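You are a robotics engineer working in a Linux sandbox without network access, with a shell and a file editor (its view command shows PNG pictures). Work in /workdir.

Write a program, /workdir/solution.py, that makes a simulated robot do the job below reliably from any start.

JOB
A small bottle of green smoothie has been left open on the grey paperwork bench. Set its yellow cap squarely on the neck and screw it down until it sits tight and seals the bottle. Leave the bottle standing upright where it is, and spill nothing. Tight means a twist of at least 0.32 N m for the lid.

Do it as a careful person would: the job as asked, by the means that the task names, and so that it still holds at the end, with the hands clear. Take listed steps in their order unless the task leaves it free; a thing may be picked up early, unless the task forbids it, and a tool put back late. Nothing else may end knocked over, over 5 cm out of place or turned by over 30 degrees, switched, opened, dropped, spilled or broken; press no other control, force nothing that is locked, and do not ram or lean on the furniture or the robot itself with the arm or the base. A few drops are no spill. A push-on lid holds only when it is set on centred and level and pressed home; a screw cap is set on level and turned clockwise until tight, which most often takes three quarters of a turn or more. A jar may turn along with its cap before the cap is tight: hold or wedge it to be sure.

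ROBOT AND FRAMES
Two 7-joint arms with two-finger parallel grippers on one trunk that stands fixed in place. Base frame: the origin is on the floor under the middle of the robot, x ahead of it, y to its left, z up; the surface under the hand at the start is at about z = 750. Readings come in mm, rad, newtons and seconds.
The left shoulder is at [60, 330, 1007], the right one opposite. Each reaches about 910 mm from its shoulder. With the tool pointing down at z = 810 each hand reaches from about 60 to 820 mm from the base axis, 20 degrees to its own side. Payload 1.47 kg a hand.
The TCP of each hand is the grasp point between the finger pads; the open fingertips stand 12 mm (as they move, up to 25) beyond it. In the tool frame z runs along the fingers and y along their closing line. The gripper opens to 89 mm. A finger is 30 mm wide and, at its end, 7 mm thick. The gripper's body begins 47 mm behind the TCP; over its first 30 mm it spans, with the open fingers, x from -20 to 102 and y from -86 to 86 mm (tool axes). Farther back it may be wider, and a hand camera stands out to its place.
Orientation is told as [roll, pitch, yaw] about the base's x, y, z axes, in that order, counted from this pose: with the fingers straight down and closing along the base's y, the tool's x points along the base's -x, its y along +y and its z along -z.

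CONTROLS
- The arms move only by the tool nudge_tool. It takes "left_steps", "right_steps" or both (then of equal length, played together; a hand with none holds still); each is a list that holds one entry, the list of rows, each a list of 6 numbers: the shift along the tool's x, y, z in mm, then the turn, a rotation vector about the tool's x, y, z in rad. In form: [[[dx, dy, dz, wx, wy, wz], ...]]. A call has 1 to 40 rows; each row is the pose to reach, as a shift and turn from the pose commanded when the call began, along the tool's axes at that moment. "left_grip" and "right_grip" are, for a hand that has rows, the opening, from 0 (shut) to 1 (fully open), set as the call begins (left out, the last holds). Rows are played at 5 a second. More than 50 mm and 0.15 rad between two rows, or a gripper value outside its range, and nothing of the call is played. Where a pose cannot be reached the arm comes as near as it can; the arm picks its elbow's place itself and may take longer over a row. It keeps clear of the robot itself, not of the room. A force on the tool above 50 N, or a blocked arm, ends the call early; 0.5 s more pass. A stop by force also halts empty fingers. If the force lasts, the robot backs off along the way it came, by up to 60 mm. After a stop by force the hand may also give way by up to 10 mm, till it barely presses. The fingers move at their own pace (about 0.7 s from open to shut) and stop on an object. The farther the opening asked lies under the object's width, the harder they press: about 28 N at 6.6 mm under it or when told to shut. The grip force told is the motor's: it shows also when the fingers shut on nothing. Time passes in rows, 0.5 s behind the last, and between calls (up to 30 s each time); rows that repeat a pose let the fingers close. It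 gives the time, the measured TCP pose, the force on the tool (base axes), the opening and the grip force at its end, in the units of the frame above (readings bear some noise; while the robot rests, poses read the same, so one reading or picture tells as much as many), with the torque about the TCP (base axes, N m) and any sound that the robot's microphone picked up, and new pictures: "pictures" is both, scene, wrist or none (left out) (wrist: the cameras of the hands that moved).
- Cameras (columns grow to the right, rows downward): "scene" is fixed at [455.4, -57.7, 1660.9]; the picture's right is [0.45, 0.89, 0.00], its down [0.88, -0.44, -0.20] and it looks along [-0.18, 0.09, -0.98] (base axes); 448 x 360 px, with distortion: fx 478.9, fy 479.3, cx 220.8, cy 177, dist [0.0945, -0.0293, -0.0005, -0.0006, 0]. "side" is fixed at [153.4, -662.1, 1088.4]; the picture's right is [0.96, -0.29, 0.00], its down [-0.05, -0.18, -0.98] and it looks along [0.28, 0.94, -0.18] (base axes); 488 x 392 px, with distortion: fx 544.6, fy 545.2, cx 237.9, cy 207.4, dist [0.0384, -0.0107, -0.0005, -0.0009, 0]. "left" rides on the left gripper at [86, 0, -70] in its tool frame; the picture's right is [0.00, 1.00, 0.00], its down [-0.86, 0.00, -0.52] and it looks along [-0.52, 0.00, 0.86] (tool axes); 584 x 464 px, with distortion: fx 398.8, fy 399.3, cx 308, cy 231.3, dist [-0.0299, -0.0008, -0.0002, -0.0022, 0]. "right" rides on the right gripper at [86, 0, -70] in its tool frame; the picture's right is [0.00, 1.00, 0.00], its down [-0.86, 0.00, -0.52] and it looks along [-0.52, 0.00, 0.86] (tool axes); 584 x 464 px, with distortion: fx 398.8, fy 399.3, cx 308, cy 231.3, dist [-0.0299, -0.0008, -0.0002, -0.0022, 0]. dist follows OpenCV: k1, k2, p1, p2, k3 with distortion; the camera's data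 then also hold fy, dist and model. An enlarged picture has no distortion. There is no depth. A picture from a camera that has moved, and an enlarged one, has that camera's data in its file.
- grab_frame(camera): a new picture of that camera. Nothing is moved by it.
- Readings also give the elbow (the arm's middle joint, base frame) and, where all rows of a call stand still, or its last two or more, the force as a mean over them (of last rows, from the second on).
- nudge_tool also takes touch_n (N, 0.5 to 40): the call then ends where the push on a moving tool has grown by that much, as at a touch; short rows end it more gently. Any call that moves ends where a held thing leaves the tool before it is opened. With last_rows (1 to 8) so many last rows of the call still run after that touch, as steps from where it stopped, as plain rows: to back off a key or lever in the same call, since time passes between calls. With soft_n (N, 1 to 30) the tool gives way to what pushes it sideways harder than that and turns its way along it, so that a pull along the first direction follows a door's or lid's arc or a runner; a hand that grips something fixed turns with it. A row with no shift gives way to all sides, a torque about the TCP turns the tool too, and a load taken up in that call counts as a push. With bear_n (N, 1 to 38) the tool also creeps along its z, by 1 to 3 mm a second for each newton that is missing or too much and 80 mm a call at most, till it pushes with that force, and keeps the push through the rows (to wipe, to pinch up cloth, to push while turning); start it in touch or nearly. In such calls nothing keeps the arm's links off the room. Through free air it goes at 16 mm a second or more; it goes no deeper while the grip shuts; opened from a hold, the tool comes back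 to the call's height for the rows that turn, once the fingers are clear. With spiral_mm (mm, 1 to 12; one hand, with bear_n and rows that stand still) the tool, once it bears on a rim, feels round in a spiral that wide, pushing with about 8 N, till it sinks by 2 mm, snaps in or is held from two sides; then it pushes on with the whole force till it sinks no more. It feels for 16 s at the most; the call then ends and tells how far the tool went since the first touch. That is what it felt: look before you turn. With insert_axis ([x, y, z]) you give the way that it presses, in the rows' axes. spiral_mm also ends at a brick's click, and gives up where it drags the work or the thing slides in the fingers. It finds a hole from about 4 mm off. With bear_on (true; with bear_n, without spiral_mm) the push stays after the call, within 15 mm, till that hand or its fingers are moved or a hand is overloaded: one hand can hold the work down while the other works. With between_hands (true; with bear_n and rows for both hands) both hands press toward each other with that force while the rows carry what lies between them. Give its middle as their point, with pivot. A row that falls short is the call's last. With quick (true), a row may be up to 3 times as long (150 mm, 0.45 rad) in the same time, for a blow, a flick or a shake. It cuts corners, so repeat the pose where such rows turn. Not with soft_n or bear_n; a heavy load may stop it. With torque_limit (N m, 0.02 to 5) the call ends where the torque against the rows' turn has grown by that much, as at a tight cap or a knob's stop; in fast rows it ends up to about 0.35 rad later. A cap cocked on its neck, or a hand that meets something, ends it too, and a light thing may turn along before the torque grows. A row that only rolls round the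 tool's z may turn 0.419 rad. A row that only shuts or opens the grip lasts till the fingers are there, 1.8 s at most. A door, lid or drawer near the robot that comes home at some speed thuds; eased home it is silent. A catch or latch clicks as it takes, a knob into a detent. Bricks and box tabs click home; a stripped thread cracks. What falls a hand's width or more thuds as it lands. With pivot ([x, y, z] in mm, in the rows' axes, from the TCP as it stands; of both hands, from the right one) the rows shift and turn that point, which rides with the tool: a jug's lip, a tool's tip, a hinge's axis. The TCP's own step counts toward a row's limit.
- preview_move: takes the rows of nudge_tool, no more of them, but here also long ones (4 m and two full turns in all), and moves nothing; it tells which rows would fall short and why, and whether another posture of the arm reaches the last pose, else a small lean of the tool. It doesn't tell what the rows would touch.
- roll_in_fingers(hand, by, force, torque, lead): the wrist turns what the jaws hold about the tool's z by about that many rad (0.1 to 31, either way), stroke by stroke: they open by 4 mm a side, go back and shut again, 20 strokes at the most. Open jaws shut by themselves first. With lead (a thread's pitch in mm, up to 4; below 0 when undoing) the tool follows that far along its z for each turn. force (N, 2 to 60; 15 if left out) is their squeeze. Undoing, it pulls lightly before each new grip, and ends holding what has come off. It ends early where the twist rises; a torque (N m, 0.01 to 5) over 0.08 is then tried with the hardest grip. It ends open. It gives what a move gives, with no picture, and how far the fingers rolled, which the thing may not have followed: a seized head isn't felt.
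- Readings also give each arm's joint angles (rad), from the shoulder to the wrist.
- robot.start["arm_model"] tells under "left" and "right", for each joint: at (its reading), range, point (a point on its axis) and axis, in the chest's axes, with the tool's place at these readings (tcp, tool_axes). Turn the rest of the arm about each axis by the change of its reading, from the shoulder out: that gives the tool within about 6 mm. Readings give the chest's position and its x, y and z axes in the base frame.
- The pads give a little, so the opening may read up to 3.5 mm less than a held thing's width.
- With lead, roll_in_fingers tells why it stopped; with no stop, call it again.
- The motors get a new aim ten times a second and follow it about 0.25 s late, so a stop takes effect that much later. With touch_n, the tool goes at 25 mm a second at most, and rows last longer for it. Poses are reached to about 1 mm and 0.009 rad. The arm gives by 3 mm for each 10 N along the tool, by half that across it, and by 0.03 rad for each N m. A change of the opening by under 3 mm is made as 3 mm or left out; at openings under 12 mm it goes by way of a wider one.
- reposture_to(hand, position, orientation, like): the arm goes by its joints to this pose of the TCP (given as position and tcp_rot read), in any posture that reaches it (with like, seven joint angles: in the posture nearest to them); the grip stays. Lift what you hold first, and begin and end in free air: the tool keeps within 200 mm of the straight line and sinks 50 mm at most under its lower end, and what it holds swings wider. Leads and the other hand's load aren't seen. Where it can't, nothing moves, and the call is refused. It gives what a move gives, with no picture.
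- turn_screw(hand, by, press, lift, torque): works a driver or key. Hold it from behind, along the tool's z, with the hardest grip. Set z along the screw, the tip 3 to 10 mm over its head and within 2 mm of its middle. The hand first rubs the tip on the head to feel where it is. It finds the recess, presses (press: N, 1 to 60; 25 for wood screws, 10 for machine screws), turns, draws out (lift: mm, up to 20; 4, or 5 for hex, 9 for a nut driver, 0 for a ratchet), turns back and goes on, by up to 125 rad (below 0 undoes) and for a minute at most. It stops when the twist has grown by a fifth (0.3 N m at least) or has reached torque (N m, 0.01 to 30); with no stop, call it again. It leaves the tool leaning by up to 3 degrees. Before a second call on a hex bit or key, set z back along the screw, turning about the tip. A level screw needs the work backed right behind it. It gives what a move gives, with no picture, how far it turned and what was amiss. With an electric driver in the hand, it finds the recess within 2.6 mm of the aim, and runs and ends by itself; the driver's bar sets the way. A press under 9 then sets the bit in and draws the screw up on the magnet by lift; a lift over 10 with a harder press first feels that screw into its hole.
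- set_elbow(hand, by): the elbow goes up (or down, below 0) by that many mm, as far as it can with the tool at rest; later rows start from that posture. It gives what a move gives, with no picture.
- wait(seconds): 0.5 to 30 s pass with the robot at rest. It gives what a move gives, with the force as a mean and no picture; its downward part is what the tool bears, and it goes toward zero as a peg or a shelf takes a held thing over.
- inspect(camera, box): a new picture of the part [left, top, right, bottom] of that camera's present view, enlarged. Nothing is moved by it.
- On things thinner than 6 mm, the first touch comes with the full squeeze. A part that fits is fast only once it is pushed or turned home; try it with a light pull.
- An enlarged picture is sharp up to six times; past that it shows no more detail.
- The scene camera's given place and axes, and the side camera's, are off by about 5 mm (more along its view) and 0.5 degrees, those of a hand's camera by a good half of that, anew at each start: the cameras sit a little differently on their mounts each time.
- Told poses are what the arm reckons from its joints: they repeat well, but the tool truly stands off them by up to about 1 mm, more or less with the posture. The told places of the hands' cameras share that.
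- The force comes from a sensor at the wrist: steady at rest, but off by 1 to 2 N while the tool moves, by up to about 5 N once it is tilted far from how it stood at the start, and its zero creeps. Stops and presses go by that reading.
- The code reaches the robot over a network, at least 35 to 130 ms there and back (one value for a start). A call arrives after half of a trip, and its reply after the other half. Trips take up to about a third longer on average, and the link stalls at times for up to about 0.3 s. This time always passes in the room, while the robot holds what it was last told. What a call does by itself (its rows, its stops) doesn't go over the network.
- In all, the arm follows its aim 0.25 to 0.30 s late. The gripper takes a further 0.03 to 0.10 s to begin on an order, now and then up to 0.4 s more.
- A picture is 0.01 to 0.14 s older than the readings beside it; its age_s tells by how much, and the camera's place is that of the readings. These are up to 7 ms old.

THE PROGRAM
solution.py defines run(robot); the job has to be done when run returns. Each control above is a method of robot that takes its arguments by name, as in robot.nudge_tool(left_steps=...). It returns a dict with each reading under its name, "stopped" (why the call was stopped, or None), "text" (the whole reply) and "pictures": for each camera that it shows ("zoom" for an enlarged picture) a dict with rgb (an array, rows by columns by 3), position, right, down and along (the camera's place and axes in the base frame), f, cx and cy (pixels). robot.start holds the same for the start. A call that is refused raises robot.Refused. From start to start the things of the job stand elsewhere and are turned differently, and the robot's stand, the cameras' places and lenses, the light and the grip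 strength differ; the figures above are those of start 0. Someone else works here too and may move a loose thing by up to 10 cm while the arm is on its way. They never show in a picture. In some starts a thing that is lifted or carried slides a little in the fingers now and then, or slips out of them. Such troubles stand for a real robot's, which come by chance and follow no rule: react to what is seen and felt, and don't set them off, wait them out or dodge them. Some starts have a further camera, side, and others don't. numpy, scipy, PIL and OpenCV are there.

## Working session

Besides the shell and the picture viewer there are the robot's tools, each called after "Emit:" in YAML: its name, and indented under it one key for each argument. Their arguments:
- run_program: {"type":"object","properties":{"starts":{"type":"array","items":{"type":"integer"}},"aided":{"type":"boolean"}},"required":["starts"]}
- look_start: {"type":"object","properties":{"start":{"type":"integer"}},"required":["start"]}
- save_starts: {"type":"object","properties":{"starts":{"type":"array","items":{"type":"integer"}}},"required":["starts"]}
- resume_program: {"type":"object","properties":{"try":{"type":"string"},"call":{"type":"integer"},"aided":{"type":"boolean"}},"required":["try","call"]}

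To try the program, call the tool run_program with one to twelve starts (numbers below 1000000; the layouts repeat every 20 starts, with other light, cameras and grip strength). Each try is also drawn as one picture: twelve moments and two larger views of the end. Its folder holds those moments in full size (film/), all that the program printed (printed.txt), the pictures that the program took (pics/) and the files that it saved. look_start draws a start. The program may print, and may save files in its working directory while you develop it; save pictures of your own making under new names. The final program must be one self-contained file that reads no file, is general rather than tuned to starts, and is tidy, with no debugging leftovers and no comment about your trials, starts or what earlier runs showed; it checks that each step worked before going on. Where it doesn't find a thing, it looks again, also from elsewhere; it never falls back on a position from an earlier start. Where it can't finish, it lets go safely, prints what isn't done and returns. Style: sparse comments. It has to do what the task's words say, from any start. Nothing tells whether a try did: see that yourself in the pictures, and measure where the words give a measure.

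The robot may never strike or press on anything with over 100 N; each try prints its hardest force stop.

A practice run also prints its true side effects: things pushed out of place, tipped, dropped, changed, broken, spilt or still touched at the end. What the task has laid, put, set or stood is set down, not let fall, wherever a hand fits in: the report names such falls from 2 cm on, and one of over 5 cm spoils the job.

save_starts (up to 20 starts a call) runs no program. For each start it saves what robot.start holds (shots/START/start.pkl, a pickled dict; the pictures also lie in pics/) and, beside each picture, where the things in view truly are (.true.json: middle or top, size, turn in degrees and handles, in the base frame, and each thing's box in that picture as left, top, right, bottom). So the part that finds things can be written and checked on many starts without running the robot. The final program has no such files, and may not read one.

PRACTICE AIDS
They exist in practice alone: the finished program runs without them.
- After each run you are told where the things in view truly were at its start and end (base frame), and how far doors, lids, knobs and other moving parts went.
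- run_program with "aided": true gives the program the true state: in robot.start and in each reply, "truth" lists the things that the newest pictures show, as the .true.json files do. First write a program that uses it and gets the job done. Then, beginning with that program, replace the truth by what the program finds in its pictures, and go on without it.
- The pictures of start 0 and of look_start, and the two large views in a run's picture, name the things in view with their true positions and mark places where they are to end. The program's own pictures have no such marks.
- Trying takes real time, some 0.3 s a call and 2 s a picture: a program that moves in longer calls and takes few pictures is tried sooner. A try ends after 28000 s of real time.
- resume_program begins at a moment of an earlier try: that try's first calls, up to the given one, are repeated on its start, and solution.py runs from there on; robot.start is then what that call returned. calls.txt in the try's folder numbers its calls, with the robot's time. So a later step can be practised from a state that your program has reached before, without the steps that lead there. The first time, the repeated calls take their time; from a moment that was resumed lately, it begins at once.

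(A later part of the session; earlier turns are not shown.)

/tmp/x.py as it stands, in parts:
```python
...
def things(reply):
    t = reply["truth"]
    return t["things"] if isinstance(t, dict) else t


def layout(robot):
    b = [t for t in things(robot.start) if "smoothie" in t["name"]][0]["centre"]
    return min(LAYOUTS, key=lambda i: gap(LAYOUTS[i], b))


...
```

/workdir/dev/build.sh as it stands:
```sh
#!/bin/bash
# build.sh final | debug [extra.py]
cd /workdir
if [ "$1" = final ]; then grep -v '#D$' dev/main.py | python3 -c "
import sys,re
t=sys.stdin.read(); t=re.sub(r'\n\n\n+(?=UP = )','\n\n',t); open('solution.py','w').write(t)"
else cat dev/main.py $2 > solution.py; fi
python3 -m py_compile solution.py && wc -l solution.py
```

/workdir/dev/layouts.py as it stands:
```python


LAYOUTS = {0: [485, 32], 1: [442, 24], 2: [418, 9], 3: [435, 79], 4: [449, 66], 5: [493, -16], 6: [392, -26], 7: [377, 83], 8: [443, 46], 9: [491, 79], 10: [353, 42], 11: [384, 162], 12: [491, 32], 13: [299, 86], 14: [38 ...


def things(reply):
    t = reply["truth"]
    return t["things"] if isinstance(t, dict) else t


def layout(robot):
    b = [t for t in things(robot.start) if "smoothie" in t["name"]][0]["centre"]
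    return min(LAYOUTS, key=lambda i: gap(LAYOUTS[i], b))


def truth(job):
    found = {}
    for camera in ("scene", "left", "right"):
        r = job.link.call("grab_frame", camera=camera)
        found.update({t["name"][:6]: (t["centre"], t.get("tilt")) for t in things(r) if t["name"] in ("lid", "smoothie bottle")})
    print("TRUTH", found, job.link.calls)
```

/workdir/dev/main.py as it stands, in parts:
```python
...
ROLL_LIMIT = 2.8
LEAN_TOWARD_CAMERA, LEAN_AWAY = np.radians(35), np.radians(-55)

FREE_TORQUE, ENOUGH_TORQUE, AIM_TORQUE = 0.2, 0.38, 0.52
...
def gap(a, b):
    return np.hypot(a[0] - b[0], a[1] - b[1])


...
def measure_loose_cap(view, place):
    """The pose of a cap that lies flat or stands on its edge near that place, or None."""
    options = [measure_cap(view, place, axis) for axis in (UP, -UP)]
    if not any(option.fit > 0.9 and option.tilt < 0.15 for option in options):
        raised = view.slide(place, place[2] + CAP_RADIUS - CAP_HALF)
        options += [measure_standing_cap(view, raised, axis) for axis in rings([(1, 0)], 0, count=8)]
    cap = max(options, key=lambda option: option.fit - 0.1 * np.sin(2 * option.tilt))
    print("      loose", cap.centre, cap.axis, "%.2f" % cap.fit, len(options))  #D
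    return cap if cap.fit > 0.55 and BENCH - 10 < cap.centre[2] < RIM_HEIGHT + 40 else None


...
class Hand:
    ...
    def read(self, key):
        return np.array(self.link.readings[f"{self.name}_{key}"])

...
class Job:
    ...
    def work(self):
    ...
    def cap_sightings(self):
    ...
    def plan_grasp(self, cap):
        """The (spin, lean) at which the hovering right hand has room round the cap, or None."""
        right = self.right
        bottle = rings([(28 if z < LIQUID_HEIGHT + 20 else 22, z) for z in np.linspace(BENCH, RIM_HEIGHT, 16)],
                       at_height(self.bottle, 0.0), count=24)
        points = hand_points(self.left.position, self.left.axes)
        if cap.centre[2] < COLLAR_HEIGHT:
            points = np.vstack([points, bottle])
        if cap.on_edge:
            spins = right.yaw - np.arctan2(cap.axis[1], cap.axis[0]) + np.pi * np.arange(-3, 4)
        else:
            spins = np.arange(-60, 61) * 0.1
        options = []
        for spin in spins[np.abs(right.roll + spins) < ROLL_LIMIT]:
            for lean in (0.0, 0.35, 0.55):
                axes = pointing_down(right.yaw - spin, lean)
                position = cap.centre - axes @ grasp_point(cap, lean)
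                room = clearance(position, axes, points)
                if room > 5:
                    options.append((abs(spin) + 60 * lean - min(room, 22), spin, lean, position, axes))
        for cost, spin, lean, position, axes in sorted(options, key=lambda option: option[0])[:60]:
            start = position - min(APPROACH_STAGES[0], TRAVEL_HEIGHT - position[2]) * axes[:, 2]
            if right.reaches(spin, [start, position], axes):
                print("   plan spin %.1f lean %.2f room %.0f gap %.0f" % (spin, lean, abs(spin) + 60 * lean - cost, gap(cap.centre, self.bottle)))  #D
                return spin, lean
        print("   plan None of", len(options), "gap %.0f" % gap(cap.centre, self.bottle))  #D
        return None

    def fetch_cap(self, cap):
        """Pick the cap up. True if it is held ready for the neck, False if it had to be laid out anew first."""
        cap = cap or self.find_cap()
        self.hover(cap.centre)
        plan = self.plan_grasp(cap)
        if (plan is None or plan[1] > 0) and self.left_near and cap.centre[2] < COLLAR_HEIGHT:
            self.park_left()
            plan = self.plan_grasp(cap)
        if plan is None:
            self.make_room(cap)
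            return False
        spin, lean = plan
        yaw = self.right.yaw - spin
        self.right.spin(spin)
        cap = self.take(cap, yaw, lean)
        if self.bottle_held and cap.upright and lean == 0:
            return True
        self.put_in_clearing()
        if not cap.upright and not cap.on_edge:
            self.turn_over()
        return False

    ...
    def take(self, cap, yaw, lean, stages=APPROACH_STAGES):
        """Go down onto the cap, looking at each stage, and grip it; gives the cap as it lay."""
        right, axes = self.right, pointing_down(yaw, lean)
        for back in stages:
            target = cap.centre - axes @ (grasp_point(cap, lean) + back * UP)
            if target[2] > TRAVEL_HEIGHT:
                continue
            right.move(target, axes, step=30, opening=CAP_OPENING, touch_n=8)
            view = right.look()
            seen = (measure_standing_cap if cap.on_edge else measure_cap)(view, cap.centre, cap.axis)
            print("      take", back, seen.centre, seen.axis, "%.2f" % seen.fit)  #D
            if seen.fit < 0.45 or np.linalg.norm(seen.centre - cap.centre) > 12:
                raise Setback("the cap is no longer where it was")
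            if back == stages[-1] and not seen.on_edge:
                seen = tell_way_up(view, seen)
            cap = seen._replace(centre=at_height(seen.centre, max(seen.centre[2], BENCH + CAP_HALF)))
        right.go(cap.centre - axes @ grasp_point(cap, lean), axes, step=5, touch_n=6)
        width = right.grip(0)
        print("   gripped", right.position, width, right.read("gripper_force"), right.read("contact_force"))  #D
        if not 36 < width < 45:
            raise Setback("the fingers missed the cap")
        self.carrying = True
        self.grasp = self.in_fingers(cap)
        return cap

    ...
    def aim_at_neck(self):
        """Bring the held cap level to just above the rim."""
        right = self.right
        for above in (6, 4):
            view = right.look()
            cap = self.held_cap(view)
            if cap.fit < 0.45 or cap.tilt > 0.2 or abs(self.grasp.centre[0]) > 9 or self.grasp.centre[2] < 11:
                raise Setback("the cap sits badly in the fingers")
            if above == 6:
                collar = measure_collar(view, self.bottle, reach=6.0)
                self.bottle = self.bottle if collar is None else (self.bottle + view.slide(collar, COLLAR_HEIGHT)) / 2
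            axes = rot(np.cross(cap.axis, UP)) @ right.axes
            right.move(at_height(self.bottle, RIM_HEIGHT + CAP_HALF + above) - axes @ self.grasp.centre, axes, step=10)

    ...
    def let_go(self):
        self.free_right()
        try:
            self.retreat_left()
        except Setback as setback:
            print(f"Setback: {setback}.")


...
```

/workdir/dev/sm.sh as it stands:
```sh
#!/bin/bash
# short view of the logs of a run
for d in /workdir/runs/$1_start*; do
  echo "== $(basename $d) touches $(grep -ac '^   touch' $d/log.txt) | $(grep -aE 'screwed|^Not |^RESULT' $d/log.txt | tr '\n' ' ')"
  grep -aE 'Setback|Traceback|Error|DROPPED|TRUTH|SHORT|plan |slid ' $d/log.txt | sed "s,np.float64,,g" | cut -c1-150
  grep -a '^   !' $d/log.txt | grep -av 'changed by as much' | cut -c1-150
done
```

```bash
cd /workdir; python3 - <<'E'
p='dev/main.py'; t=open(p).read()
def rep(a,b,n=1):
    global t
    assert t.count(a)==n,(a,t.count(a)); t=t.replace(a,b)
rep("LEAN_TOWARD_CAMERA, LEAN_AWAY = np.radians(35), np.radians(-55)\n",
    "GRASP_LEANS, SLIGHT_LEAN = (0.0, 0.15, 0.35, 0.55), 0.25\nLEAN_TOWARD_CAMERA, LEAN_AWAY = np.radians(35), np.radians(-55)\n")
rep("for lean in (0.0, 0.35, 0.55):","for lean in GRASP_LEANS:")
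rep("(plan is None or plan[1] > 0) and","(plan is None or plan[1] > SLIGHT_LEAN) and")
rep("cap.upright and lean == 0:","cap.upright and lean < SLIGHT_LEAN:")
rep("cap.fit < 0.45 or cap.tilt > 0.2 or abs","cap.fit < 0.45 or cap.tilt > SLIGHT_LEAN or abs")
rep("seen.fit < 0.45 or np.linalg.norm(seen.centre - cap.centre) > 12:","seen.fit < 0.45 or gap(seen.centre, cap.centre) > 12:")
rep("option.fit - 0.1 * np.sin(2 * option.tilt))","option.fit - 0.1 * np.sin(2 * option.tilt) + 0.03 * option.upright)")
rep("for cost, spin, lean, position, axes in sorted(options, key=lambda option: option[0])[:60]:",
    "for _, spin, lean, position, axes in sorted(options, key=lambda option: option[0])[:60]:")
rep("abs(spin) + 60 * lean - cost, gap","abs(spin) + 60 * lean - _, gap")
open(p,'w').write(t)
E
cat > dev/x4.py <<'E'


def run(robot):
    """Wrong first estimates, as if someone had moved the things."""
    import sys; sys.stdout = open("log.txt", "w", buffering=1)
    n = layout(robot); j = Job(robot); r = j.right
    bottle_off, cap_off, late = {
        0: ([0, 100, 0], None, None), 2: ([-70, -70, 0], None, None), 3: ([100, 0, 0], [0, -100, 0], None),
        7: ([0, -100, 0], [-100, 0, 0], None), 10: (None, None, [70, -70, 0]), 15: (None, None, [-20, -25, 0]),
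        17: ([-100, 0, 0], [0, 100, 0], None), 4: ("blind", None, None)}.get(n, (None, None, None))
    find, findc = j.find_bottle, j.find_cap
    def wrong_bottle():
        j.find_bottle = find; find()
        j.bottle = j.bottle + bottle_off; print("DROPPED bottle off", bottle_off)
    def wrong_cap():
        j.find_cap = findc
        if cap_off is not None:
            j.cap_place = next(j.cap_sightings()) + cap_off; print("DROPPED cap off", cap_off)
        cap = findc()
        if late is not None:
            print("DROPPED cap late", late); j.cap_place = cap.centre + late
            return cap._replace(centre=cap.centre + late)
        return cap
    if bottle_off == "blind":
        j.first_views = []
        look = j.link.look
        def blind(camera, offset=0.0):
            v = look(camera, offset)
            if camera == "scene": v.green[:] = 0; v.yellow[:] = 0
            return v
        j.link.look = blind
    elif bottle_off is not None: j.find_bottle = wrong_bottle
    j.find_cap = wrong_cap
    try: print("RESULT", j.work(), j.torque)
    except Hopeless as e: print("RESULT hopeless", e); j.let_go()
E
cat dev/layouts.py dev/x4.py > /tmp/x.py; dev/build.sh debug /tmp/x.py
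```

```text
1042 solution.py
```

Emit:
run_program:
  starts: [0,2,3,7,10,15,17,4,14,6]
  aided: true

```text
start 0: the program ran to its end; ended at 99 s after 80 calls; force stops 0; side effects: none; picture: runs/024_start0/film.png
truly, at the start (base frame, mm): smoothie bottle middle [485.0, 32.0, 824.0], turned -87.0 degrees; lid middle [440.0, -60.0, 757.0], turned 180.0 degrees; set of invoices middle [625.0, -280.0, 756.0], turned -90.0 degrees; set of invoices middle [625.0, -280.0, 752.0], turned -92.0 degrees; set of order forms middle [625.0, -110.0, 752.0], turned -88.0 degrees
truly, at the end (base frame, mm): smoothie bottle middle [485.0, 31.0, 824.0], turned -86.0 degrees; lid middle [485.0, 31.0, 894.0], turned -84.0 degrees; training certificate middle [625.0, 230.0, 750.0], its own corners [[524.0, 309.0, 751.0], [517.0, 161.0, 750.0], [726.0, 151.0, 750.0], [734.0, 298.0, 750.0]], 100% lying open; set of contract pages middle [625.0, 60.0, 752.0], turned -92.0 degrees; set of order forms middle [625.0, -110.0, 752.0], turned -88.0 degrees; printing calculator zero key middle [755.0, 35.0, 785.0], slid to -0.0 (shut 0.0, open 2.0); printing calculator total key middle [755.0, 10.0, 785.0], slid to -0.0 (shut 0.0, open 2.0); training certificate middle [625.0, 395.0, 750.0], its own corners [[519.0, 466.0, 750.0], [522.0, 318.0, 750.0], [732.0, 323.0, 750.0], [728.0, 471.0, 751.0]], 100% lying open; printing calculator one key middle [780.0, 35.0, 785.0], slid to -0.0 (shut 0.0, open 2.0); label printer print key middle [833.0, 147.0, 838.0], slid to -0.0 (shut 0.0, open 2.0); set of invoices middle [625.0, -280.0, 756.0], turned -90.0 degrees; set of invoices middle [625.0, -280.0, 752.0], turned -92.0 degrees; printing calculator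 power switch middle [759.0, -87.0, 787.0], turned to -12.0 degrees (shut -12.0, open 12.0); printing calculator two key middle [780.0, 10.0, 785.0], slid to -0.0 (shut 0.0, open 2.0); printing calculator three key middle [780.0, -15.0, 785.0], slid to -0.0 (shut 0.0, open 2.0); printing calculator four key middle [805.0, 35.0, 785.0], slid to -0.0 (shut 0.0, open 2.0)
truly, parts that move: label printer print key slides from 0 (shut) to 2 (open) mm: -0 at the start, -0 to -0 on the way, -0 at the end; printing calculator zero key slides from 0 (shut) to 2 (open) mm: -0 at the start, -0 to -0 on the way, -0 at the end; printing calculator one key slides from 0 (shut) to 2 (open) mm: -0 at the start, -0 to -0 on the way, -0 at the end; label printer lid turns from 0 (shut) to 100 (open) degrees: -0 at the start, -0 to -0 on the way, -0 at the end; printing calculator total key slides from 0 (shut) to 2 (open) mm: -0 at the start, -0 to -0 on the way, -0 at the end; printing calculator two key slides from 0 (shut) to 2 (open) mm: -0 at the start, -0 to -0 on the way, -0 at the end; printing calculator four key slides from 0 (shut) to 2 (open) mm: -0 at the start, -0 to -0 on the way, -0 at the end; printing calculator three key slides from 0 (shut) to 2 (open) mm: -0 at the start, -0 to -0 on the way, -0 at the end

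start 2: the program ran to its end; ended at 96 s after 79 calls; force stops 0; side effects: none; picture: runs/024_start2/film.png
truly, at the start (base frame, mm): smoothie bottle middle [418.0, 9.0, 824.0], turned -5.0 degrees; lid middle [440.0, -110.0, 757.0], turned 180.0 degrees; set of order forms middle [625.0, -160.0, 752.0], turned -88.0 degrees; set of invoices middle [625.0, -330.0, 756.0], turned -90.0 degrees; set of invoices middle [625.0, -330.0, 752.0], turned -92.0 degrees; training certificate middle [625.0, 180.0, 750.0], its own corners [[524.0, 259.0, 751.0], [517.0, 111.0, 750.0], [726.0, 101.0, 750.0], [734.0, 248.0, 750.0]], 100% lying open
truly, at the end (base frame, mm): smoothie bottle middle [421.0, 8.0, 824.0], turned -2.0 degrees; lid middle [421.0, 8.0, 894.0], turned -85.0 degrees; training certificate middle [625.0, 180.0, 750.0], its own corners [[524.0, 259.0, 751.0], [517.0, 111.0, 750.0], [726.0, 101.0, 750.0], [734.0, 248.0, 750.0]], 100% lying open; set of contract pages middle [625.0, 10.0, 752.0], turned -92.0 degrees; set of order forms middle [625.0, -160.0, 752.0], turned -88.0 degrees; training certificate middle [625.0, 345.0, 750.0], its own corners [[519.0, 416.0, 750.0], [522.0, 268.0, 750.0], [732.0, 273.0, 750.0], [728.0, 421.0, 751.0]], 100% lying open; printing calculator zero key middle [755.0, -15.0, 785.0], slid to -0.0 (shut 0.0, open 2.0); printing calculator total key middle [755.0, -40.0, 785.0], slid to -0.0 (shut 0.0, open 2.0); set of invoices middle [625.0, -330.0, 756.0], turned -90.0 degrees; printing calculator one key middle [780.0, -15.0, 785.0], slid to -0.0 (shut 0.0, open 2.0); label printer print key middle [833.0, 97.0, 838.0], slid to -0.0 (shut 0.0, open 2.0); set of invoices middle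 [625.0, -330.0, 752.0], turned -92.0 degrees; printing calculator two key middle [780.0, -40.0, 785.0], slid to -0.0 (shut 0.0, open 2.0)
truly, parts that move: printing calculator zero key slides from 0 (shut) to 2 (open) mm: -0 at the start, -0 to -0 on the way, -0 at the end; printing calculator total key slides from 0 (shut) to 2 (open) mm: -0 at the start, -0 to -0 on the way, -0 at the end; printing calculator one key slides from 0 (shut) to 2 (open) mm: -0 at the start, -0 to -0 on the way, -0 at the end; printing calculator two key slides from 0 (shut) to 2 (open) mm: -0 at the start, -0 to -0 on the way, -0 at the end; label printer print key slides from 0 (shut) to 2 (open) mm: -0 at the start, -0 to -0 on the way, -0 at the end; printing calculator three key slides from 0 (shut) to 2 (open) mm: -0 at the start, -0 to -0 on the way, -0 at the end; printing calculator four key slides from 0 (shut) to 2 (open) mm: -0 at the start, -0 to -0 on the way, -0 at the end; printing calculator five key slides from 0 (shut) to 2 (open) mm: -0 at the start, -0 to -0 on the way, -0 at the end

start 3: the program ran to its end; ended at 98 s after 79 calls; force stops 0; side effects: none; picture: runs/024_start3/film.png
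truly, at the start (base frame, mm): smoothie bottle middle [435.0, 79.0, 824.0], turned -53.0 degrees; lid middle [440.0, -60.0, 757.0], turned 180.0 degrees; set of order forms middle [625.0, -110.0, 752.0], turned -88.0 degrees; set of invoices middle [625.0, -280.0, 756.0], turned -90.0 degrees; set of invoices middle [625.0, -280.0, 752.0], turned -92.0 degrees; set of contract pages middle [625.0, 60.0, 752.0], turned -92.0 degrees; printing calculator power switch middle [759.0, -87.0, 787.0], turned to -12.0 degrees (shut -12.0, open 12.0); training certificate middle [625.0, 230.0, 750.0], its own corners [[524.0, 309.0, 751.0], [517.0, 161.0, 750.0], [726.0, 151.0, 750.0], [734.0, 298.0, 750.0]], 100% lying open; printing calculator total key middle [755.0, 10.0, 785.0], slid to -0.0 (shut 0.0, open 2.0); printing calculator plus key middle [780.0, -40.0, 785.0], slid to -0.0 (shut 0.0, open 2.0)
truly, at the end (base frame, mm): smoothie bottle middle [433.0, 78.0, 824.0], turned -56.0 degrees; lid middle [433.0, 78.0, 894.0], turned -84.0 degrees; training certificate middle [625.0, 230.0, 750.0], its own corners [[524.0, 309.0, 751.0], [517.0, 161.0, 750.0], [726.0, 151.0, 750.0], [734.0, 298.0, 750.0]], 100% lying open; set of contract pages middle [625.0, 60.0, 752.0], turned -92.0 degrees; set of order forms middle [625.0, -110.0, 752.0], turned -88.0 degrees; training certificate middle [625.0, 395.0, 750.0], its own corners [[519.0, 466.0, 750.0], [522.0, 318.0, 750.0], [732.0, 323.0, 750.0], [728.0, 471.0, 751.0]], 100% lying open; printing calculator zero key middle [755.0, 35.0, 785.0], slid to -0.0 (shut 0.0, open 2.0); printing calculator total key middle [755.0, 10.0, 785.0], slid to -0.0 (shut 0.0, open 2.0); label printer print key middle [833.0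, 147.0, 838.0], slid to -0.0 (shut 0.0, open 2.0); printing calculator one key middle [780.0, 35.0, 785.0], slid to -0.0 (shut 0.0, open 2.0); printing calculator power switch middle [759.0, -87.0, 787.0], turned to -12.0 degrees (shut -12.0, open 12.0); set of invoices middle [625.0, -280.0, 756.0], turned -90.0 degrees; set of invoices middle [625.0, -280.0, 752.0], turned -92.0 degrees; printing calculator two key middle [780.0, 10.0, 785.0], slid to -0.0 (shut 0.0, open 2.0); printing calculator plus key middle [780.0, -40.0, 785.0], slid to -0.0 (shut 0.0, open 2.0); printing calculator three key middle [780.0, -15.0, 785.0], slid to -0.0 (shut 0.0, open 2.0)
truly, parts that move: printing calculator power switch turns from -12 (shut) to 12 (open) degrees: -12 at the start, -12 to -12 on the way, -12 at the end; printing calculator total key slides from 0 (shut) to 2 (open) mm: -0 at the start, -0 to -0 on the way, -0 at the end; printing calculator plus key slides from 0 (shut) to 2 (open) mm: -0 at the start, -0 to -0 on the way, -0 at the end; label printer print key slides from 0 (shut) to 2 (open) mm: -0 at the start, -0 to -0 on the way, -0 at the end; printing calculator zero key slides from 0 (shut) to 2 (open) mm: -0 at the start, -0 to -0 on the way, -0 at the end; printing calculator one key slides from 0 (shut) to 2 (open) mm: -0 at the start, -0 to -0 on the way, -0 at the end; label printer lid turns from 0 (shut) to 100 (open) degrees: -0 at the start, -0 to -0 on the way, -0 at the end; printing calculator two key slides from 0 (shut) to 2 (open) mm: -0 at the start, -0 to -0 on the way, -0 at the end

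start 7: the program ran to its end; ended at 95 s after 79 calls; force stops 0; side effects: none; picture: runs/024_start7/film.png
truly, at the start (base frame, mm): smoothie bottle middle [377.0, 83.0, 824.0], turned -34.0 degrees; lid middle [440.0, -60.0, 757.0], turned 180.0 degrees; set of order forms middle [625.0, -110.0, 752.0], turned -88.0 degrees
truly, at the end (base frame, mm): smoothie bottle middle [376.0, 83.0, 824.0], turned -35.0 degrees; lid middle [376.0, 83.0, 894.0], turned -84.0 degrees; training certificate middle [625.0, 230.0, 750.0], its own corners [[524.0, 309.0, 751.0], [517.0, 161.0, 750.0], [726.0, 151.0, 750.0], [734.0, 298.0, 750.0]], 100% lying open; set of contract pages middle [625.0, 60.0, 752.0], turned -92.0 degrees; training certificate middle [625.0, 395.0, 750.0], its own corners [[519.0, 466.0, 750.0], [522.0, 318.0, 750.0], [732.0, 323.0, 750.0], [728.0, 471.0, 751.0]], 100% lying open; set of order forms middle [625.0, -110.0, 752.0], turned -88.0 degrees; set of invoices middle [625.0, -280.0, 756.0], turned -90.0 degrees
truly, parts that move: printing calculator zero key slides from 0 (shut) to 2 (open) mm: -0 at the start, -0 to -0 on the way, -0 at the end; printing calculator total key slides from 0 (shut) to 2 (open) mm: -0 at the start, -0 to -0 on the way, -0 at the end; printing calculator one key slides from 0 (shut) to 2 (open) mm: -0 at the start, -0 to -0 on the way, -0 at the end; label printer print key slides from 0 (shut) to 2 (open) mm: -0 at the start, -0 to -0 on the way, -0 at the end; printing calculator two key slides from 0 (shut) to 2 (open) mm: -0 at the start, -0 to -0 on the way, -0 at the end; printing calculator three key slides from 0 (shut) to 2 (open) mm: -0 at the start, -0 to -0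 on the way, -0 at the end; printing calculator four key slides from 0 (shut) to 2 (open) mm: -0 at the start, -0 to -0 on the way, -0 at the end; printing calculator plus key slides from 0 (shut) to 2 (open) mm: -0 at the start, -0 to -0 on the way, -0 at the end

start 10: the program ran to its end; ended at 117 s after 100 calls; force stops 0; side effects: none; picture: runs/024_start10/film.png
truly, at the start (base frame, mm): smoothie bottle middle [353.0, 42.0, 824.0], turned 6.0 degrees; lid middle [390.0, -110.0, 757.0], turned 180.0 degrees; set of order forms middle [575.0, -160.0, 752.0], turned -88.0 degrees; set of invoices middle [575.0, -330.0, 756.0], turned -90.0 degrees; set of invoices middle [575.0, -330.0, 752.0], turned -92.0 degrees; training certificate middle [575.0, 180.0, 750.0], its own corners [[474.0, 259.0, 751.0], [467.0, 111.0, 750.0], [676.0, 101.0, 750.0], [684.0, 249.0, 750.0]], 100% lying open; set of contract pages middle [575.0, 10.0, 752.0], turned -92.0 degrees; printing calculator power switch middle [709.0, -137.0, 787.0], turned to -12.0 degrees (shut -12.0, open 12.0); printing calculator total key middle [705.0, -40.0, 785.0], slid to -0.0 (shut 0.0, open 2.0); printing calculator plus key middle [730.0, -90.0, 785.0], slid to -0.0 (shut 0.0, open 2.0); printing calculator three key middle [730.0, -65.0, 785.0], slid to -0.0 (shut 0.0, open 2.0); printing calculator zero key middle [705.0, -15.0, 785.0], slid to -0.0 (shut 0.0, open 2.0); training certificate middle [575.0, 345.0, 750.0], its own corners [[469.0, 416.0, 750.0], [472.0, 268.0, 750.0], [682.0, 273.0, 750.0], [678.0, 421.0, 751.0]], 100% lying open; printing calculator two key middle [730.0, -40.0, 785.0], slid to -0.0 (shut 0.0, open 2.0); printing calculator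 times key middle [755.0, -90.0, 785.0], slid to -0.0 (shut 0.0, open 2.0); printing calculator one key middle [730.0, -15.0, 785.0], slid to -0.0 (shut 0.0, open 2.0)
truly, at the end (base frame, mm): smoothie bottle middle [354.0, 41.0, 824.0], turned 7.0 degrees; lid middle [354.0, 41.0, 894.0], turned -84.0 degrees; training certificate middle [575.0, 180.0, 750.0], its own corners [[474.0, 259.0, 751.0], [467.0, 111.0, 750.0], [676.0, 101.0, 750.0], [684.0, 249.0, 750.0]], 100% lying open; set of contract pages middle [575.0, 10.0, 752.0], turned -92.0 degrees; training certificate middle [575.0, 345.0, 750.0], its own corners [[469.0, 416.0, 750.0], [472.0, 268.0, 750.0], [682.0, 273.0, 750.0], [678.0, 421.0, 751.0]], 100% lying open; set of order forms middle [575.0, -160.0, 752.0], turned -88.0 degrees; printing calculator zero key middle [705.0, -15.0, 785.0], slid to -0.0 (shut 0.0, open 2.0); printing calculator total key middle [705.0, -40.0, 785.0], slid to -0.0 (shut 0.0, open 2.0); label printer print key middle [783.0, 97.0, 838.0], slid to -0.0 (shut 0.0, open 2.0); printing calculator one key middle [730.0, -15.0, 785.0], slid to -0.0 (shut 0.0, open 2.0); printing calculator two key middle [730.0, -40.0, 785.0], slid to -0.0 (shut 0.0, open 2.0); set of invoices middle [575.0, -330.0, 756.0], turned -90.0 degrees; printing calculator power switch middle [709.0, -137.0, 787.0], turned to -12.0 degrees (shut -12.0, open 12.0); set of invoices middle [575.0, -330.0, 752.0], turned -92.0 degrees; printing calculator four key middle [755.0, -15.0, 785.0], slid to -0.0 (shut 0.0, open 2.0); printing calculator three key middle [730.0, -65.0, 785.0], slid to -0.0 (shut 0.0, open 2.0)
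truly, parts that move: printing calculator power switch turns from -12 (shut) to 12 (open) degrees: -12 at the start, -12 to -12 on the way, -12 at the end; printing calculator total key slides from 0 (shut) to 2 (open) mm: -0 at the start, -0 to -0 on the way, -0 at the end; printing calculator plus key slides from 0 (shut) to 2 (open) mm: -0 at the start, -0 to -0 on the way, -0 at the end; printing calculator three key slides from 0 (shut) to 2 (open) mm: -0 at the start, -0 to -0 on the way, -0 at the end; printing calculator zero key slides from 0 (shut) to 2 (open) mm: -0 at the start, -0 to -0 on the way, -0 at the end; printing calculator two key slides from 0 (shut) to 2 (open) mm: -0 at the start, -0 to -0 on the way, -0 at the end; printing calculator times key slides from 0 (shut) to 2 (open) mm: -0 at the start, -0 to -0 on the way, -0 at the end; printing calculator one key slides from 0 (shut) to 2 (open) mm: -0 at the start, -0 to -0 on the way, -0 at the end

start 15: the program ran to its end; ended at 124 s after 101 calls; force stops 0; side effects: none; picture: runs/024_start15/film.png
truly, at the start (base frame, mm): smoothie bottle middle [381.0, 35.0, 824.0], turned 157.0 degrees; lid middle [440.0, -60.0, 757.0], turned -180.0 degrees; set of order forms middle [625.0, -110.0, 752.0], turned -88.0 degrees; set of invoices middle [625.0, -280.0, 756.0], turned -90.0 degrees; set of invoices middle [625.0, -280.0, 752.0], turned -92.0 degrees
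truly, at the end (base frame, mm): smoothie bottle middle [379.0, 38.0, 824.0], turned 148.0 degrees; lid middle [379.0, 38.0, 894.0], turned -83.0 degrees; set of contract pages middle [625.0, 60.0, 752.0], turned -92.0 degrees; training certificate middle [625.0, 230.0, 750.0], its own corners [[524.0, 309.0, 751.0], [517.0, 161.0, 750.0], [726.0, 151.0, 750.0], [733.0, 299.0, 750.0]], 100% lying open; set of order forms middle [625.0, -110.0, 752.0], turned -88.0 degrees; training certificate middle [625.0, 395.0, 750.0], its own corners [[518.0, 467.0, 750.0], [522.0, 319.0, 750.0], [732.0, 323.0, 750.0], [728.0, 471.0, 751.0]], 100% lying open; set of invoices middle [625.0, -280.0, 756.0], turned -90.0 degrees; set of invoices middle [625.0, -280.0, 752.0], turned -92.0 degrees; label printer print key middle [833.0, 147.0, 838.0], slid to -0.0 (shut 0.0, open 2.0)
truly, parts that move: printing calculator zero key slides from 0 (shut) to 2 (open) mm: -0 at the start, -0 to -0 on the way, -0 at the end; label printer print key slides from 0 (shut) to 2 (open) mm: -0 at the start, -0 to -0 on the way, -0 at the end; printing calculator total key slides from 0 (shut) to 2 (open) mm: -0 at the start, -0 to -0 on the way, -0 at the end; printing calculator one key slides from 0 (shut) to 2 (open) mm: -0 at the start, -0 to -0 on the way, -0 at the end; printing calculator two key slides from 0 (shut) to 2 (open) mm: -0 at the start, -0 to -0 on the way, -0 at the end; printing calculator four key slides from 0 (shut) to 2 (open) mm: -0 at the start, -0 to -0 on the way, -0 at the end; printing calculator three key slides from 0 (shut) to 2 (open) mm: -0 at the start, -0 to -0 on the way, -0 at the end; printing calculator five key slides from 0 (shut) to 2 (open) mm: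 -0 at the start, -0 to -0 on the way, -0 at the end

start 17: the program ran to its end; ended at 165 s after 132 calls; force stops 0; side effects: none; picture: runs/024_start17/film.png
truly, at the start (base frame, mm): smoothie bottle middle [459.0, 131.0, 824.0], turned -74.0 degrees; lid middle [440.0, -60.0, 757.0], turned 180.0 degrees; training certificate middle [625.0, 230.0, 750.0], its own corners [[524.0, 309.0, 751.0], [517.0, 161.0, 750.0], [726.0, 151.0, 750.0], [734.0, 298.0, 750.0]], 100% lying open; training certificate middle [625.0, 395.0, 750.0], its own corners [[519.0, 466.0, 750.0], [522.0, 318.0, 750.0], [732.0, 323.0, 750.0], [728.0, 471.0, 751.0]], 100% lying open; set of order forms middle [625.0, -110.0, 752.0], turned -88.0 degrees; set of contract pages middle [625.0, 60.0, 752.0], turned -92.0 degrees
truly, at the end (base frame, mm): smoothie bottle middle [461.0, 130.0, 824.0], turned -73.0 degrees; lid middle [461.0, 130.0, 894.0], turned 101.0 degrees; training certificate middle [625.0, 230.0, 750.0], its own corners [[524.0, 309.0, 751.0], [517.0, 161.0, 750.0], [726.0, 151.0, 750.0], [734.0, 298.0, 750.0]], 100% lying open; training certificate middle [625.0, 395.0, 750.0], its own corners [[519.0, 466.0, 750.0], [522.0, 318.0, 750.0], [732.0, 323.0, 750.0], [728.0, 471.0, 751.0]], 100% lying open; set of contract pages middle [625.0, 60.0, 752.0], turned -92.0 degrees; set of order forms middle [625.0, -110.0, 752.0], turned -88.0 degrees; pencil middle [622.0, 540.0, 753.0], turned -179.0 degrees; printing calculator power switch middle [759.0, -87.0, 787.0], turned to -12.0 degrees (shut -12.0, open 12.0); pencil middle [622.0, 570.0, 753.0], turned 178.0 degrees; set of invoices middle [625.0, -280.0, 756.0], turned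 -90.0 degrees; set of invoices middle [625.0, -280.0, 752.0], turned -92.0 degrees; pencil middle [622.0, 600.0, 753.0], turned -176.0 degrees
truly, parts that move: label printer print key slides from 0 (shut) to 2 (open) mm: -0 at the start, -0 to -0 on the way, -0 at the end; printing calculator zero key slides from 0 (shut) to 2 (open) mm: -0 at the start, -0 to -0 on the way, -0 at the end; printing calculator total key slides from 0 (shut) to 2 (open) mm: -0 at the start, -0 to -0 on the way, -0 at the end; printing calculator one key slides from 0 (shut) to 2 (open) mm: -0 at the start, -0 to -0 on the way, -0 at the end; printing calculator two key slides from 0 (shut) to 2 (open) mm: -0 at the start, -0 to -0 on the way, -0 at the end; printing calculator four key slides from 0 (shut) to 2 (open) mm: -0 at the start, -0 to -0 on the way, -0 at the end; printing calculator three key slides from 0 (shut) to 2 (open) mm: -0 at the start, -0 to -0 on the way, -0 at the end; printing calculator five key slides from 0 (shut) to 2 (open) mm: -0 at the start, -0 to -0 on the way, -0 at the end

start 4: the program ran to its end; ended at 180 s after 139 calls; force stops 0; side effects: none; picture: runs/024_start4/film.png
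truly, at the start (base frame, mm): smoothie bottle middle [449.0, 66.0, 824.0], turned -79.0 degrees; lid middle [440.0, -110.0, 757.0], turned 180.0 degrees; training certificate middle [625.0, 180.0, 750.0], its own corners [[524.0, 259.0, 751.0], [517.0, 111.0, 750.0], [726.0, 101.0, 750.0], [734.0, 248.0, 750.0]], 100% lying open; training certificate middle [625.0, 345.0, 750.0], its own corners [[519.0, 416.0, 750.0], [522.0, 268.0, 750.0], [732.0, 273.0, 750.0], [728.0, 421.0, 751.0]], 100% lying open; set of contract pages middle [625.0, 10.0, 752.0], turned -92.0 degrees
truly, at the end (base frame, mm): smoothie bottle middle [450.0, 65.0, 824.0], turned -85.0 degrees; lid middle [450.0, 65.0, 894.0], turned 148.0 degrees; training certificate middle [625.0, 180.0, 750.0], its own corners [[524.0, 259.0, 751.0], [517.0, 111.0, 750.0], [726.0, 101.0, 750.0], [734.0, 248.0, 750.0]], 100% lying open; training certificate middle [625.0, 345.0, 750.0], its own corners [[519.0, 416.0, 750.0], [522.0, 268.0, 750.0], [732.0, 273.0, 750.0], [728.0, 421.0, 751.0]], 100% lying open; set of contract pages middle [625.0, 10.0, 752.0], turned -92.0 degrees; set of order forms middle [625.0, -160.0, 752.0], turned -88.0 degrees; printing calculator total key middle [755.0, -40.0, 785.0], slid to -0.0 (shut 0.0, open 2.0); printing calculator zero key middle [755.0, -15.0, 785.0], slid to -0.0 (shut 0.0, open 2.0); label printer print key middle [833.0, 97.0, 838.0], slid to -0.0 (shut 0.0, open 2.0); printing calculator one key middle [780.0, -15.0, 785.0], slid to -0.0 (shut 0.0, open 2.0); pencil middle [622.0, 490.0, 753.0], turned -179.0 degrees; set of invoices middle [625.0, -330.0, 756.0], turned -90.0 degrees; set of invoices middle [625.0, -330.0, 752.0], turned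 -92.0 degrees; pencil middle [622.0, 520.0, 753.0], turned 178.0 degrees
truly, parts that move: label printer print key slides from 0 (shut) to 2 (open) mm: -0 at the start, -0 to -0 on the way, -0 at the end; printing calculator zero key slides from 0 (shut) to 2 (open) mm: -0 at the start, -0 to -0 on the way, -0 at the end; printing calculator total key slides from 0 (shut) to 2 (open) mm: -0 at the start, -0 to -0 on the way, -0 at the end; printing calculator one key slides from 0 (shut) to 2 (open) mm: -0 at the start, -0 to -0 on the way, -0 at the end; printing calculator three key slides from 0 (shut) to 2 (open) mm: -0 at the start, -0 to -0 on the way, -0 at the end; printing calculator plus key slides from 0 (shut) to 2 (open) mm: -0 at the start, -0 to -0 on the way, -0 at the end; printing calculator six key slides from 0 (shut) to 2 (open) mm: -0 at the start, -0 to -0 on the way, -0 at the end; printing calculator power switch turns from -12 (shut) to 12 (open) degrees: -12 at the start, -12 to -12 on the way, -12 at the end

start 14: the program ran to its end; ended at 100 s after 79 calls; force stops 0; side effects: none; picture: runs/024_start14/film.png
truly, at the start (base frame, mm): smoothie bottle middle [381.0, 17.0, 824.0], turned -46.0 degrees; training certificate middle [575.0, 230.0, 750.0], its own corners [[474.0, 309.0, 751.0], [467.0, 161.0, 750.0], [676.0, 151.0, 750.0], [683.0, 299.0, 750.0]], 100% lying open; set of contract pages middle [575.0, 60.0, 752.0], turned -92.0 degrees; lid middle [390.0, -60.0, 757.0], turned -180.0 degrees; training certificate middle [575.0, 395.0, 750.0], its own corners [[468.0, 467.0, 750.0], [472.0, 319.0, 750.0], [682.0, 323.0, 750.0], [678.0, 471.0, 751.0]], 100% lying open; printing calculator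 zero key middle [705.0, 35.0, 785.0], slid to -0.0 (shut 0.0, open 2.0); label printer print key middle [783.0, 147.0, 838.0], slid to -0.0 (shut 0.0, open 2.0); printing calculator total key middle [705.0, 10.0, 785.0], slid to -0.0 (shut 0.0, open 2.0); printing calculator one key middle [730.0, 35.0, 785.0], slid to -0.0 (shut 0.0, open 2.0); printing calculator two key middle [730.0, 10.0, 785.0], slid to -0.0 (shut 0.0, open 2.0); set of order forms middle [575.0, -110.0, 752.0], turned -88.0 degrees; printing calculator four key middle [755.0, 35.0, 785.0], slid to -0.0 (shut 0.0, open 2.0); printing calculator three key middle [730.0, -15.0, 785.0], slid to -0.0 (shut 0.0, open 2.0); set of invoices middle [575.0, -280.0, 756.0], turned -90.0 degrees; set of invoices middle [575.0, -280.0, 752.0], turned -92.0 degrees; printing calculator five key middle [755.0, 10.0, 785.0], slid to -0.0 (shut 0.0, open 2.0)
truly, at the end (base frame, mm): smoothie bottle middle [383.0, 16.0, 824.0], turned -45.0 degrees; lid middle [383.0, 16.0, 894.0], turned -89.0 degrees; set of contract pages middle [575.0, 60.0, 752.0], turned -92.0 degrees; training certificate middle [575.0, 230.0, 750.0], its own corners [[474.0, 309.0, 751.0], [467.0, 161.0, 750.0], [676.0, 151.0, 750.0], [683.0, 299.0, 750.0]], 100% lying open; set of order forms middle [575.0, -110.0, 752.0], turned -88.0 degrees; printing calculator zero key middle [705.0, 35.0, 785.0], slid to -0.0 (shut 0.0, open 2.0); printing calculator total key middle [705.0, 10.0, 785.0], slid to -0.0 (shut 0.0, open 2.0); printing calculator one key middle [730.0, 35.0, 785.0], slid to -0.0 (shut 0.0, open 2.0); set of invoices middle [575.0, -280.0, 756.0], turned -90.0 degrees; set of invoices middle [575.0, -280.0, 752.0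], turned -92.0 degrees; printing calculator two key middle [730.0, 10.0, 785.0], slid to -0.0 (shut 0.0, open 2.0); training certificate middle [575.0, 395.0, 750.0], its own corners [[468.0, 467.0, 750.0], [472.0, 319.0, 750.0], [682.0, 323.0, 750.0], [678.0, 471.0, 751.0]], 100% lying open; label printer print key middle [783.0, 147.0, 838.0], slid to -0.0 (shut 0.0, open 2.0); printing calculator three key middle [730.0, -15.0, 785.0], slid to -0.0 (shut 0.0, open 2.0); printing calculator four key middle [755.0, 35.0, 785.0], slid to -0.0 (shut 0.0, open 2.0); printing calculator plus key middle [730.0, -40.0, 785.0], slid to -0.0 (shut 0.0, open 2.0)
truly, parts that move: printing calculator zero key slides from 0 (shut) to 2 (open) mm: -0 at the start, -0 to -0 on the way, -0 at the end; label printer print key slides from 0 (shut) to 2 (open) mm: -0 at the start, -0 to -0 on the way, -0 at the end; printing calculator total key slides from 0 (shut) to 2 (open) mm: -0 at the start, -0 to -0 on the way, -0 at the end; printing calculator one key slides from 0 (shut) to 2 (open) mm: -0 at the start, -0 to -0 on the way, -0 at the end; printing calculator two key slides from 0 (shut) to 2 (open) mm: -0 at the start, -0 to -0 on the way, -0 at the end; printing calculator four key slides from 0 (shut) to 2 (open) mm: -0 at the start, -0 to -0 on the way, -0 at the end; printing calculator three key slides from 0 (shut) to 2 (open) mm: -0 at the start, -0 to -0 on the way, -0 at the end; printing calculator five key slides from 0 (shut) to 2 (open) mm: -0 at the start, -0 to -0 on the way, -0 at the end

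start 6: the program ran to its end; ended at 96 s after 78 calls; force stops 0; side effects: none; picture: runs/024_start6/film.png
truly, at the start (base frame, mm): smoothie bottle middle [392.0, -26.0, 824.0], turned -45.0 degrees; lid middle [440.0, -110.0, 757.0], turned 180.0 degrees
truly, at the end (base frame, mm): smoothie bottle middle [393.0, -27.0, 824.0], turned -44.0 degrees; lid middle [393.0, -27.0, 894.0], turned -85.0 degrees; set of contract pages middle [625.0, 10.0, 752.0], turned -92.0 degrees; training certificate middle [625.0, 180.0, 750.0], its own corners [[524.0, 259.0, 751.0], [517.0, 111.0, 750.0], [726.0, 101.0, 750.0], [734.0, 248.0, 750.0]], 100% lying open; set of order forms middle [625.0, -160.0, 752.0], turned -88.0 degrees; training certificate middle [625.0, 345.0, 750.0], its own corners [[519.0, 416.0, 750.0], [522.0, 268.0, 750.0], [732.0, 273.0, 750.0], [728.0, 421.0, 751.0]], 100% lying open; set of invoices middle [625.0, -330.0, 756.0], turned -90.0 degrees; set of invoices middle [625.0, -330.0, 752.0], turned -92.0 degrees; label printer print key middle [833.0, 97.0, 838.0], slid to -0.0 (shut 0.0, open 2.0)
truly, parts that move: printing calculator zero key slides from 0 (shut) to 2 (open) mm: -0 at the start, -0 to -0 on the way, -0 at the end; printing calculator total key slides from 0 (shut) to 2 (open) mm: -0 at the start, -0 to -0 on the way, -0 at the end; label printer print key slides from 0 (shut) to 2 (open) mm: -0 at the start, -0 to -0 on the way, -0 at the end; printing calculator one key slides from 0 (shut) to 2 (open) mm: -0 at the start, -0 to -0 on the way, -0 at the end; printing calculator two key slides from 0 (shut) to 2 (open) mm: -0 at the start, -0 to -0 on the way, -0 at the end; printing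 calculator four key slides from 0 (shut) to 2 (open) mm: -0 at the start, -0 to -0 on the way, -0 at the end; printing calculator three key slides from 0 (shut) to 2 (open) mm: -0 at the start, -0 to -0 on the way, -0 at the end; printing calculator five key slides from 0 (shut) to 2 (open) mm: -0 at the start, -0 to -0 on the way, -0 at the end
```

```bash
cd /workdir; dev/sm.sh 024; for s in 0 2 15; do echo "--- $s"; head -16 runs/024_start$s/log.txt | cut -c1-150; done
```

```text
== 024_start0 touches 1 | RESULT True 0.58 
DROPPED bottle off [0, 100, 0]
   plan spin -0.5 lean 0.00 room 22 gap 104
== 024_start10 touches 7 | RESULT True 0.58 
DROPPED cap late [70, -70, 0]
   plan spin 0.0 lean 0.00 room 22 gap 246
Setback: the cap is no longer where it was.
   plan spin 0.0 lean 0.00 room 22 gap 157
== 024_start14 touches 1 | RESULT True 0.57 
   plan spin 0.2 lean 0.15 room 12 gap 77
== 024_start15 touches 7 | RESULT True 0.56 
DROPPED cap late [-20, -25, 0]
   plan spin 0.0 lean 0.00 room 22 gap 127
Setback: the cap is no longer where it was.
   plan spin 0.0 lean 0.00 room 22 gap 113
== 024_start17 touches 1 | RESULT True 0.6 
DROPPED bottle off [-100, 0, 0]
DROPPED cap off [0, 100, 0]
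   plan spin 0.0 lean 0.00 room 22 gap 190
   plan spin 0.0 lean 0.00 room 22 gap 254
== 024_start2 touches 1 | RESULT True 0.5599999999999999 
DROPPED bottle off [-70, -70, 0]
   plan spin 0.0 lean 0.00 room 22 gap 120
== 024_start3 touches 1 | RESULT True 0.57 
DROPPED bottle off [100, 0, 0]
DROPPED cap off [0, -100, 0]
   plan spin 0.0 lean 0.00 room 22 gap 139
== 024_start4 touches 1 | RESULT True 0.58 
   plan spin 0.0 lean 0.00 room 22 gap 176
   plan spin 0.0 lean 0.00 room 22 gap 250
== 024_start6 touches 1 | RESULT True 0.59 
   plan spin 0.4 lean 0.00 room 15 gap 95
== 024_start7 touches 1 | RESULT True 0.57 
DROPPED bottle off [0, -100, 0]
DROPPED cap off [-100, 0, 0]
   plan spin 0.0 lean 0.00 room 22 gap 156
--- 0
   bottle [482.4  25.7 796. ] ['0.51', '0.51', '0.46', '0.65', '0.54']
DROPPED bottle off [0, 100, 0]
      collar [494.4 121.2 874. ] 0.00 guess [494.4 121.2 874. ] score 0.39
      collar [488.3   43.88 892.79] 0.98 guess [486.79  24.12 880.  ] score 0.98
      collar [488.17  40.55 892.32] 1.00 guess [486.8   25.88 880.  ] score 1.02
      collar [487.32  33.73 885.79] 1.00 guess [486.67  30.05 883.  ] score 0.94
      collar [487.24  33.37 885.6 ] 1.00 guess [485.82  24.73 881.5 ] score 0.93
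      collar [487.06  33.64 885.55] 1.00 guess [487.24  33.37 886.  ] score 1.00
      collar [486.8   34.02 885.21] 0.96 guess [487.06  33.64 884.5 ] score 1.05
      collar [487.45  32.15 884.5 ] 0.78 guess [486.8   31.02 883.  ] score 1.05
   held 53.3 27.3 [-2.1  1.7  3.6]
      collar [486.54  29.17 882.82] 0.89 guess [485.95  29.15 880.  ] score 0.72
      collar [483.19  31.49 883.59] 1.00 guess [481.45  30.65 875.5 ] score 0.89
      collar [486.87  32.85 881.14] 1.00 guess [487.45  33.65 875.5 ] score 0.83
   calibration [485.16  30.88   2.03   1.04  -0.48] misfit [-0.39 -0.17  0.01  0.3  -0.23 -0.    0.1   0.4  -0.  ]
      loose [439.77 -62.62 759.35] [ 0. -0.  1.] 1.00 2
--- 2
   bottle [424.65   5.93 796.  ] ['0.56', '0.55', '0.55', '0.64']
DROPPED bottle off [-70, -70, 0]
      collar [375.65 -50.57 874.  ] 0.00 guess [375.65 -50.57 874.  ] score 0.00
      collar [420.27   8.16 887.14] 0.84 guess [419.74   3.43 877.  ] score 0.91
      collar [422.17  13.49 890.41] 1.00 guess [418.77   0.66 878.5 ] score 0.95
      collar [420.13   6.86 884.21] 1.00 guess [420.67  10.49 884.5 ] score 0.82
      collar [419.69   5.56 883.99] 1.00 guess [418.63   2.36 881.5 ] score 0.81
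      collar [420.01   6.15 883.78] 0.98 guess [421.19  10.06 884.5 ] score 0.83
      collar [420.17   6.49 884.03] 0.94 guess [420.01   6.15 883.  ] score 1.01
      collar [422.18   3.57 883.23] 0.92 guess [421.67   0.49 881.5 ] score 0.99
   held 52.8 27.2 [-0.2  3.9  1.6]
      collar [420.82   7.57 885.86] 0.93 guess [423.68   6.57 875.5 ] score 0.75
      collar [419.42   7.77 884.75] 0.94 guess [419.18   8.07 880.  ] score 0.85
      collar [421.55   9.15 883.52] 0.94 guess [422.18  11.07 875.5 ] score 0.93
   calibration [420.6    7.89   0.96   0.38   1.71] misfit [-0.12 -0.18  0.    0.17 -0.02  0.   -0.05  0.2  -0.  ]
      loose [ 440.02 -110.16  759.52] [ 0. -0.  1.] 1.00 2
--- 15
   bottle [388.46  38.77 796.  ] ['0.59', '0.59', '0.60', '0.60', '0.61', '0.52']
      collar [379.51  42.16 884.15] 1.00 guess [376.46  32.77 875.5 ] score 0.96
      collar [378.    37.38 879.37] 1.00 guess [379.51  43.66 881.5 ] score 0.81
      collar [377.72  35.37 878.8 ] 1.00 guess [373.5   22.38 875.5 ] score 0.79
      collar [378.08  35.4  879.03] 1.00 guess [374.72  23.37 874.  ] score 0.82
      collar [378.42  35.64 878.9 ] 0.92 guess [378.08  35.4  878.5 ] score 0.95
      collar [375.    34.24 878.03] 0.98 guess [375.42  34.14 878.5 ] score 0.96
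   held 53.5 26.5 [0.8 0.2 2.3]
      collar [381.85  33.85 881.11] 1.00 guess [382.5   34.24 875.5 ] score 0.79
      collar [373.87  32.1  877.62] 0.94 guess [373.5   32.74 874.  ] score 0.80
      collar [377.35  40.15 878.83] 0.98 guess [378.    38.74 878.5 ] score 0.82
   calibration [378.29  35.44   4.68   0.83  -3.81] misfit [-0.27  0.07 -0.01  0.07 -0.27  0.01  0.2   0.2  -0.  ]
      loose [439.17 -59.37 755.49] [0. 0. 1.] 1.00 2
DROPPED cap late [-20, -25, 0]
   plan spin 0.0 lean 0.00 room 22 gap 127
      take 170 [419.17 -84.37 755.49] [0. 0. 1.] 0.00
```

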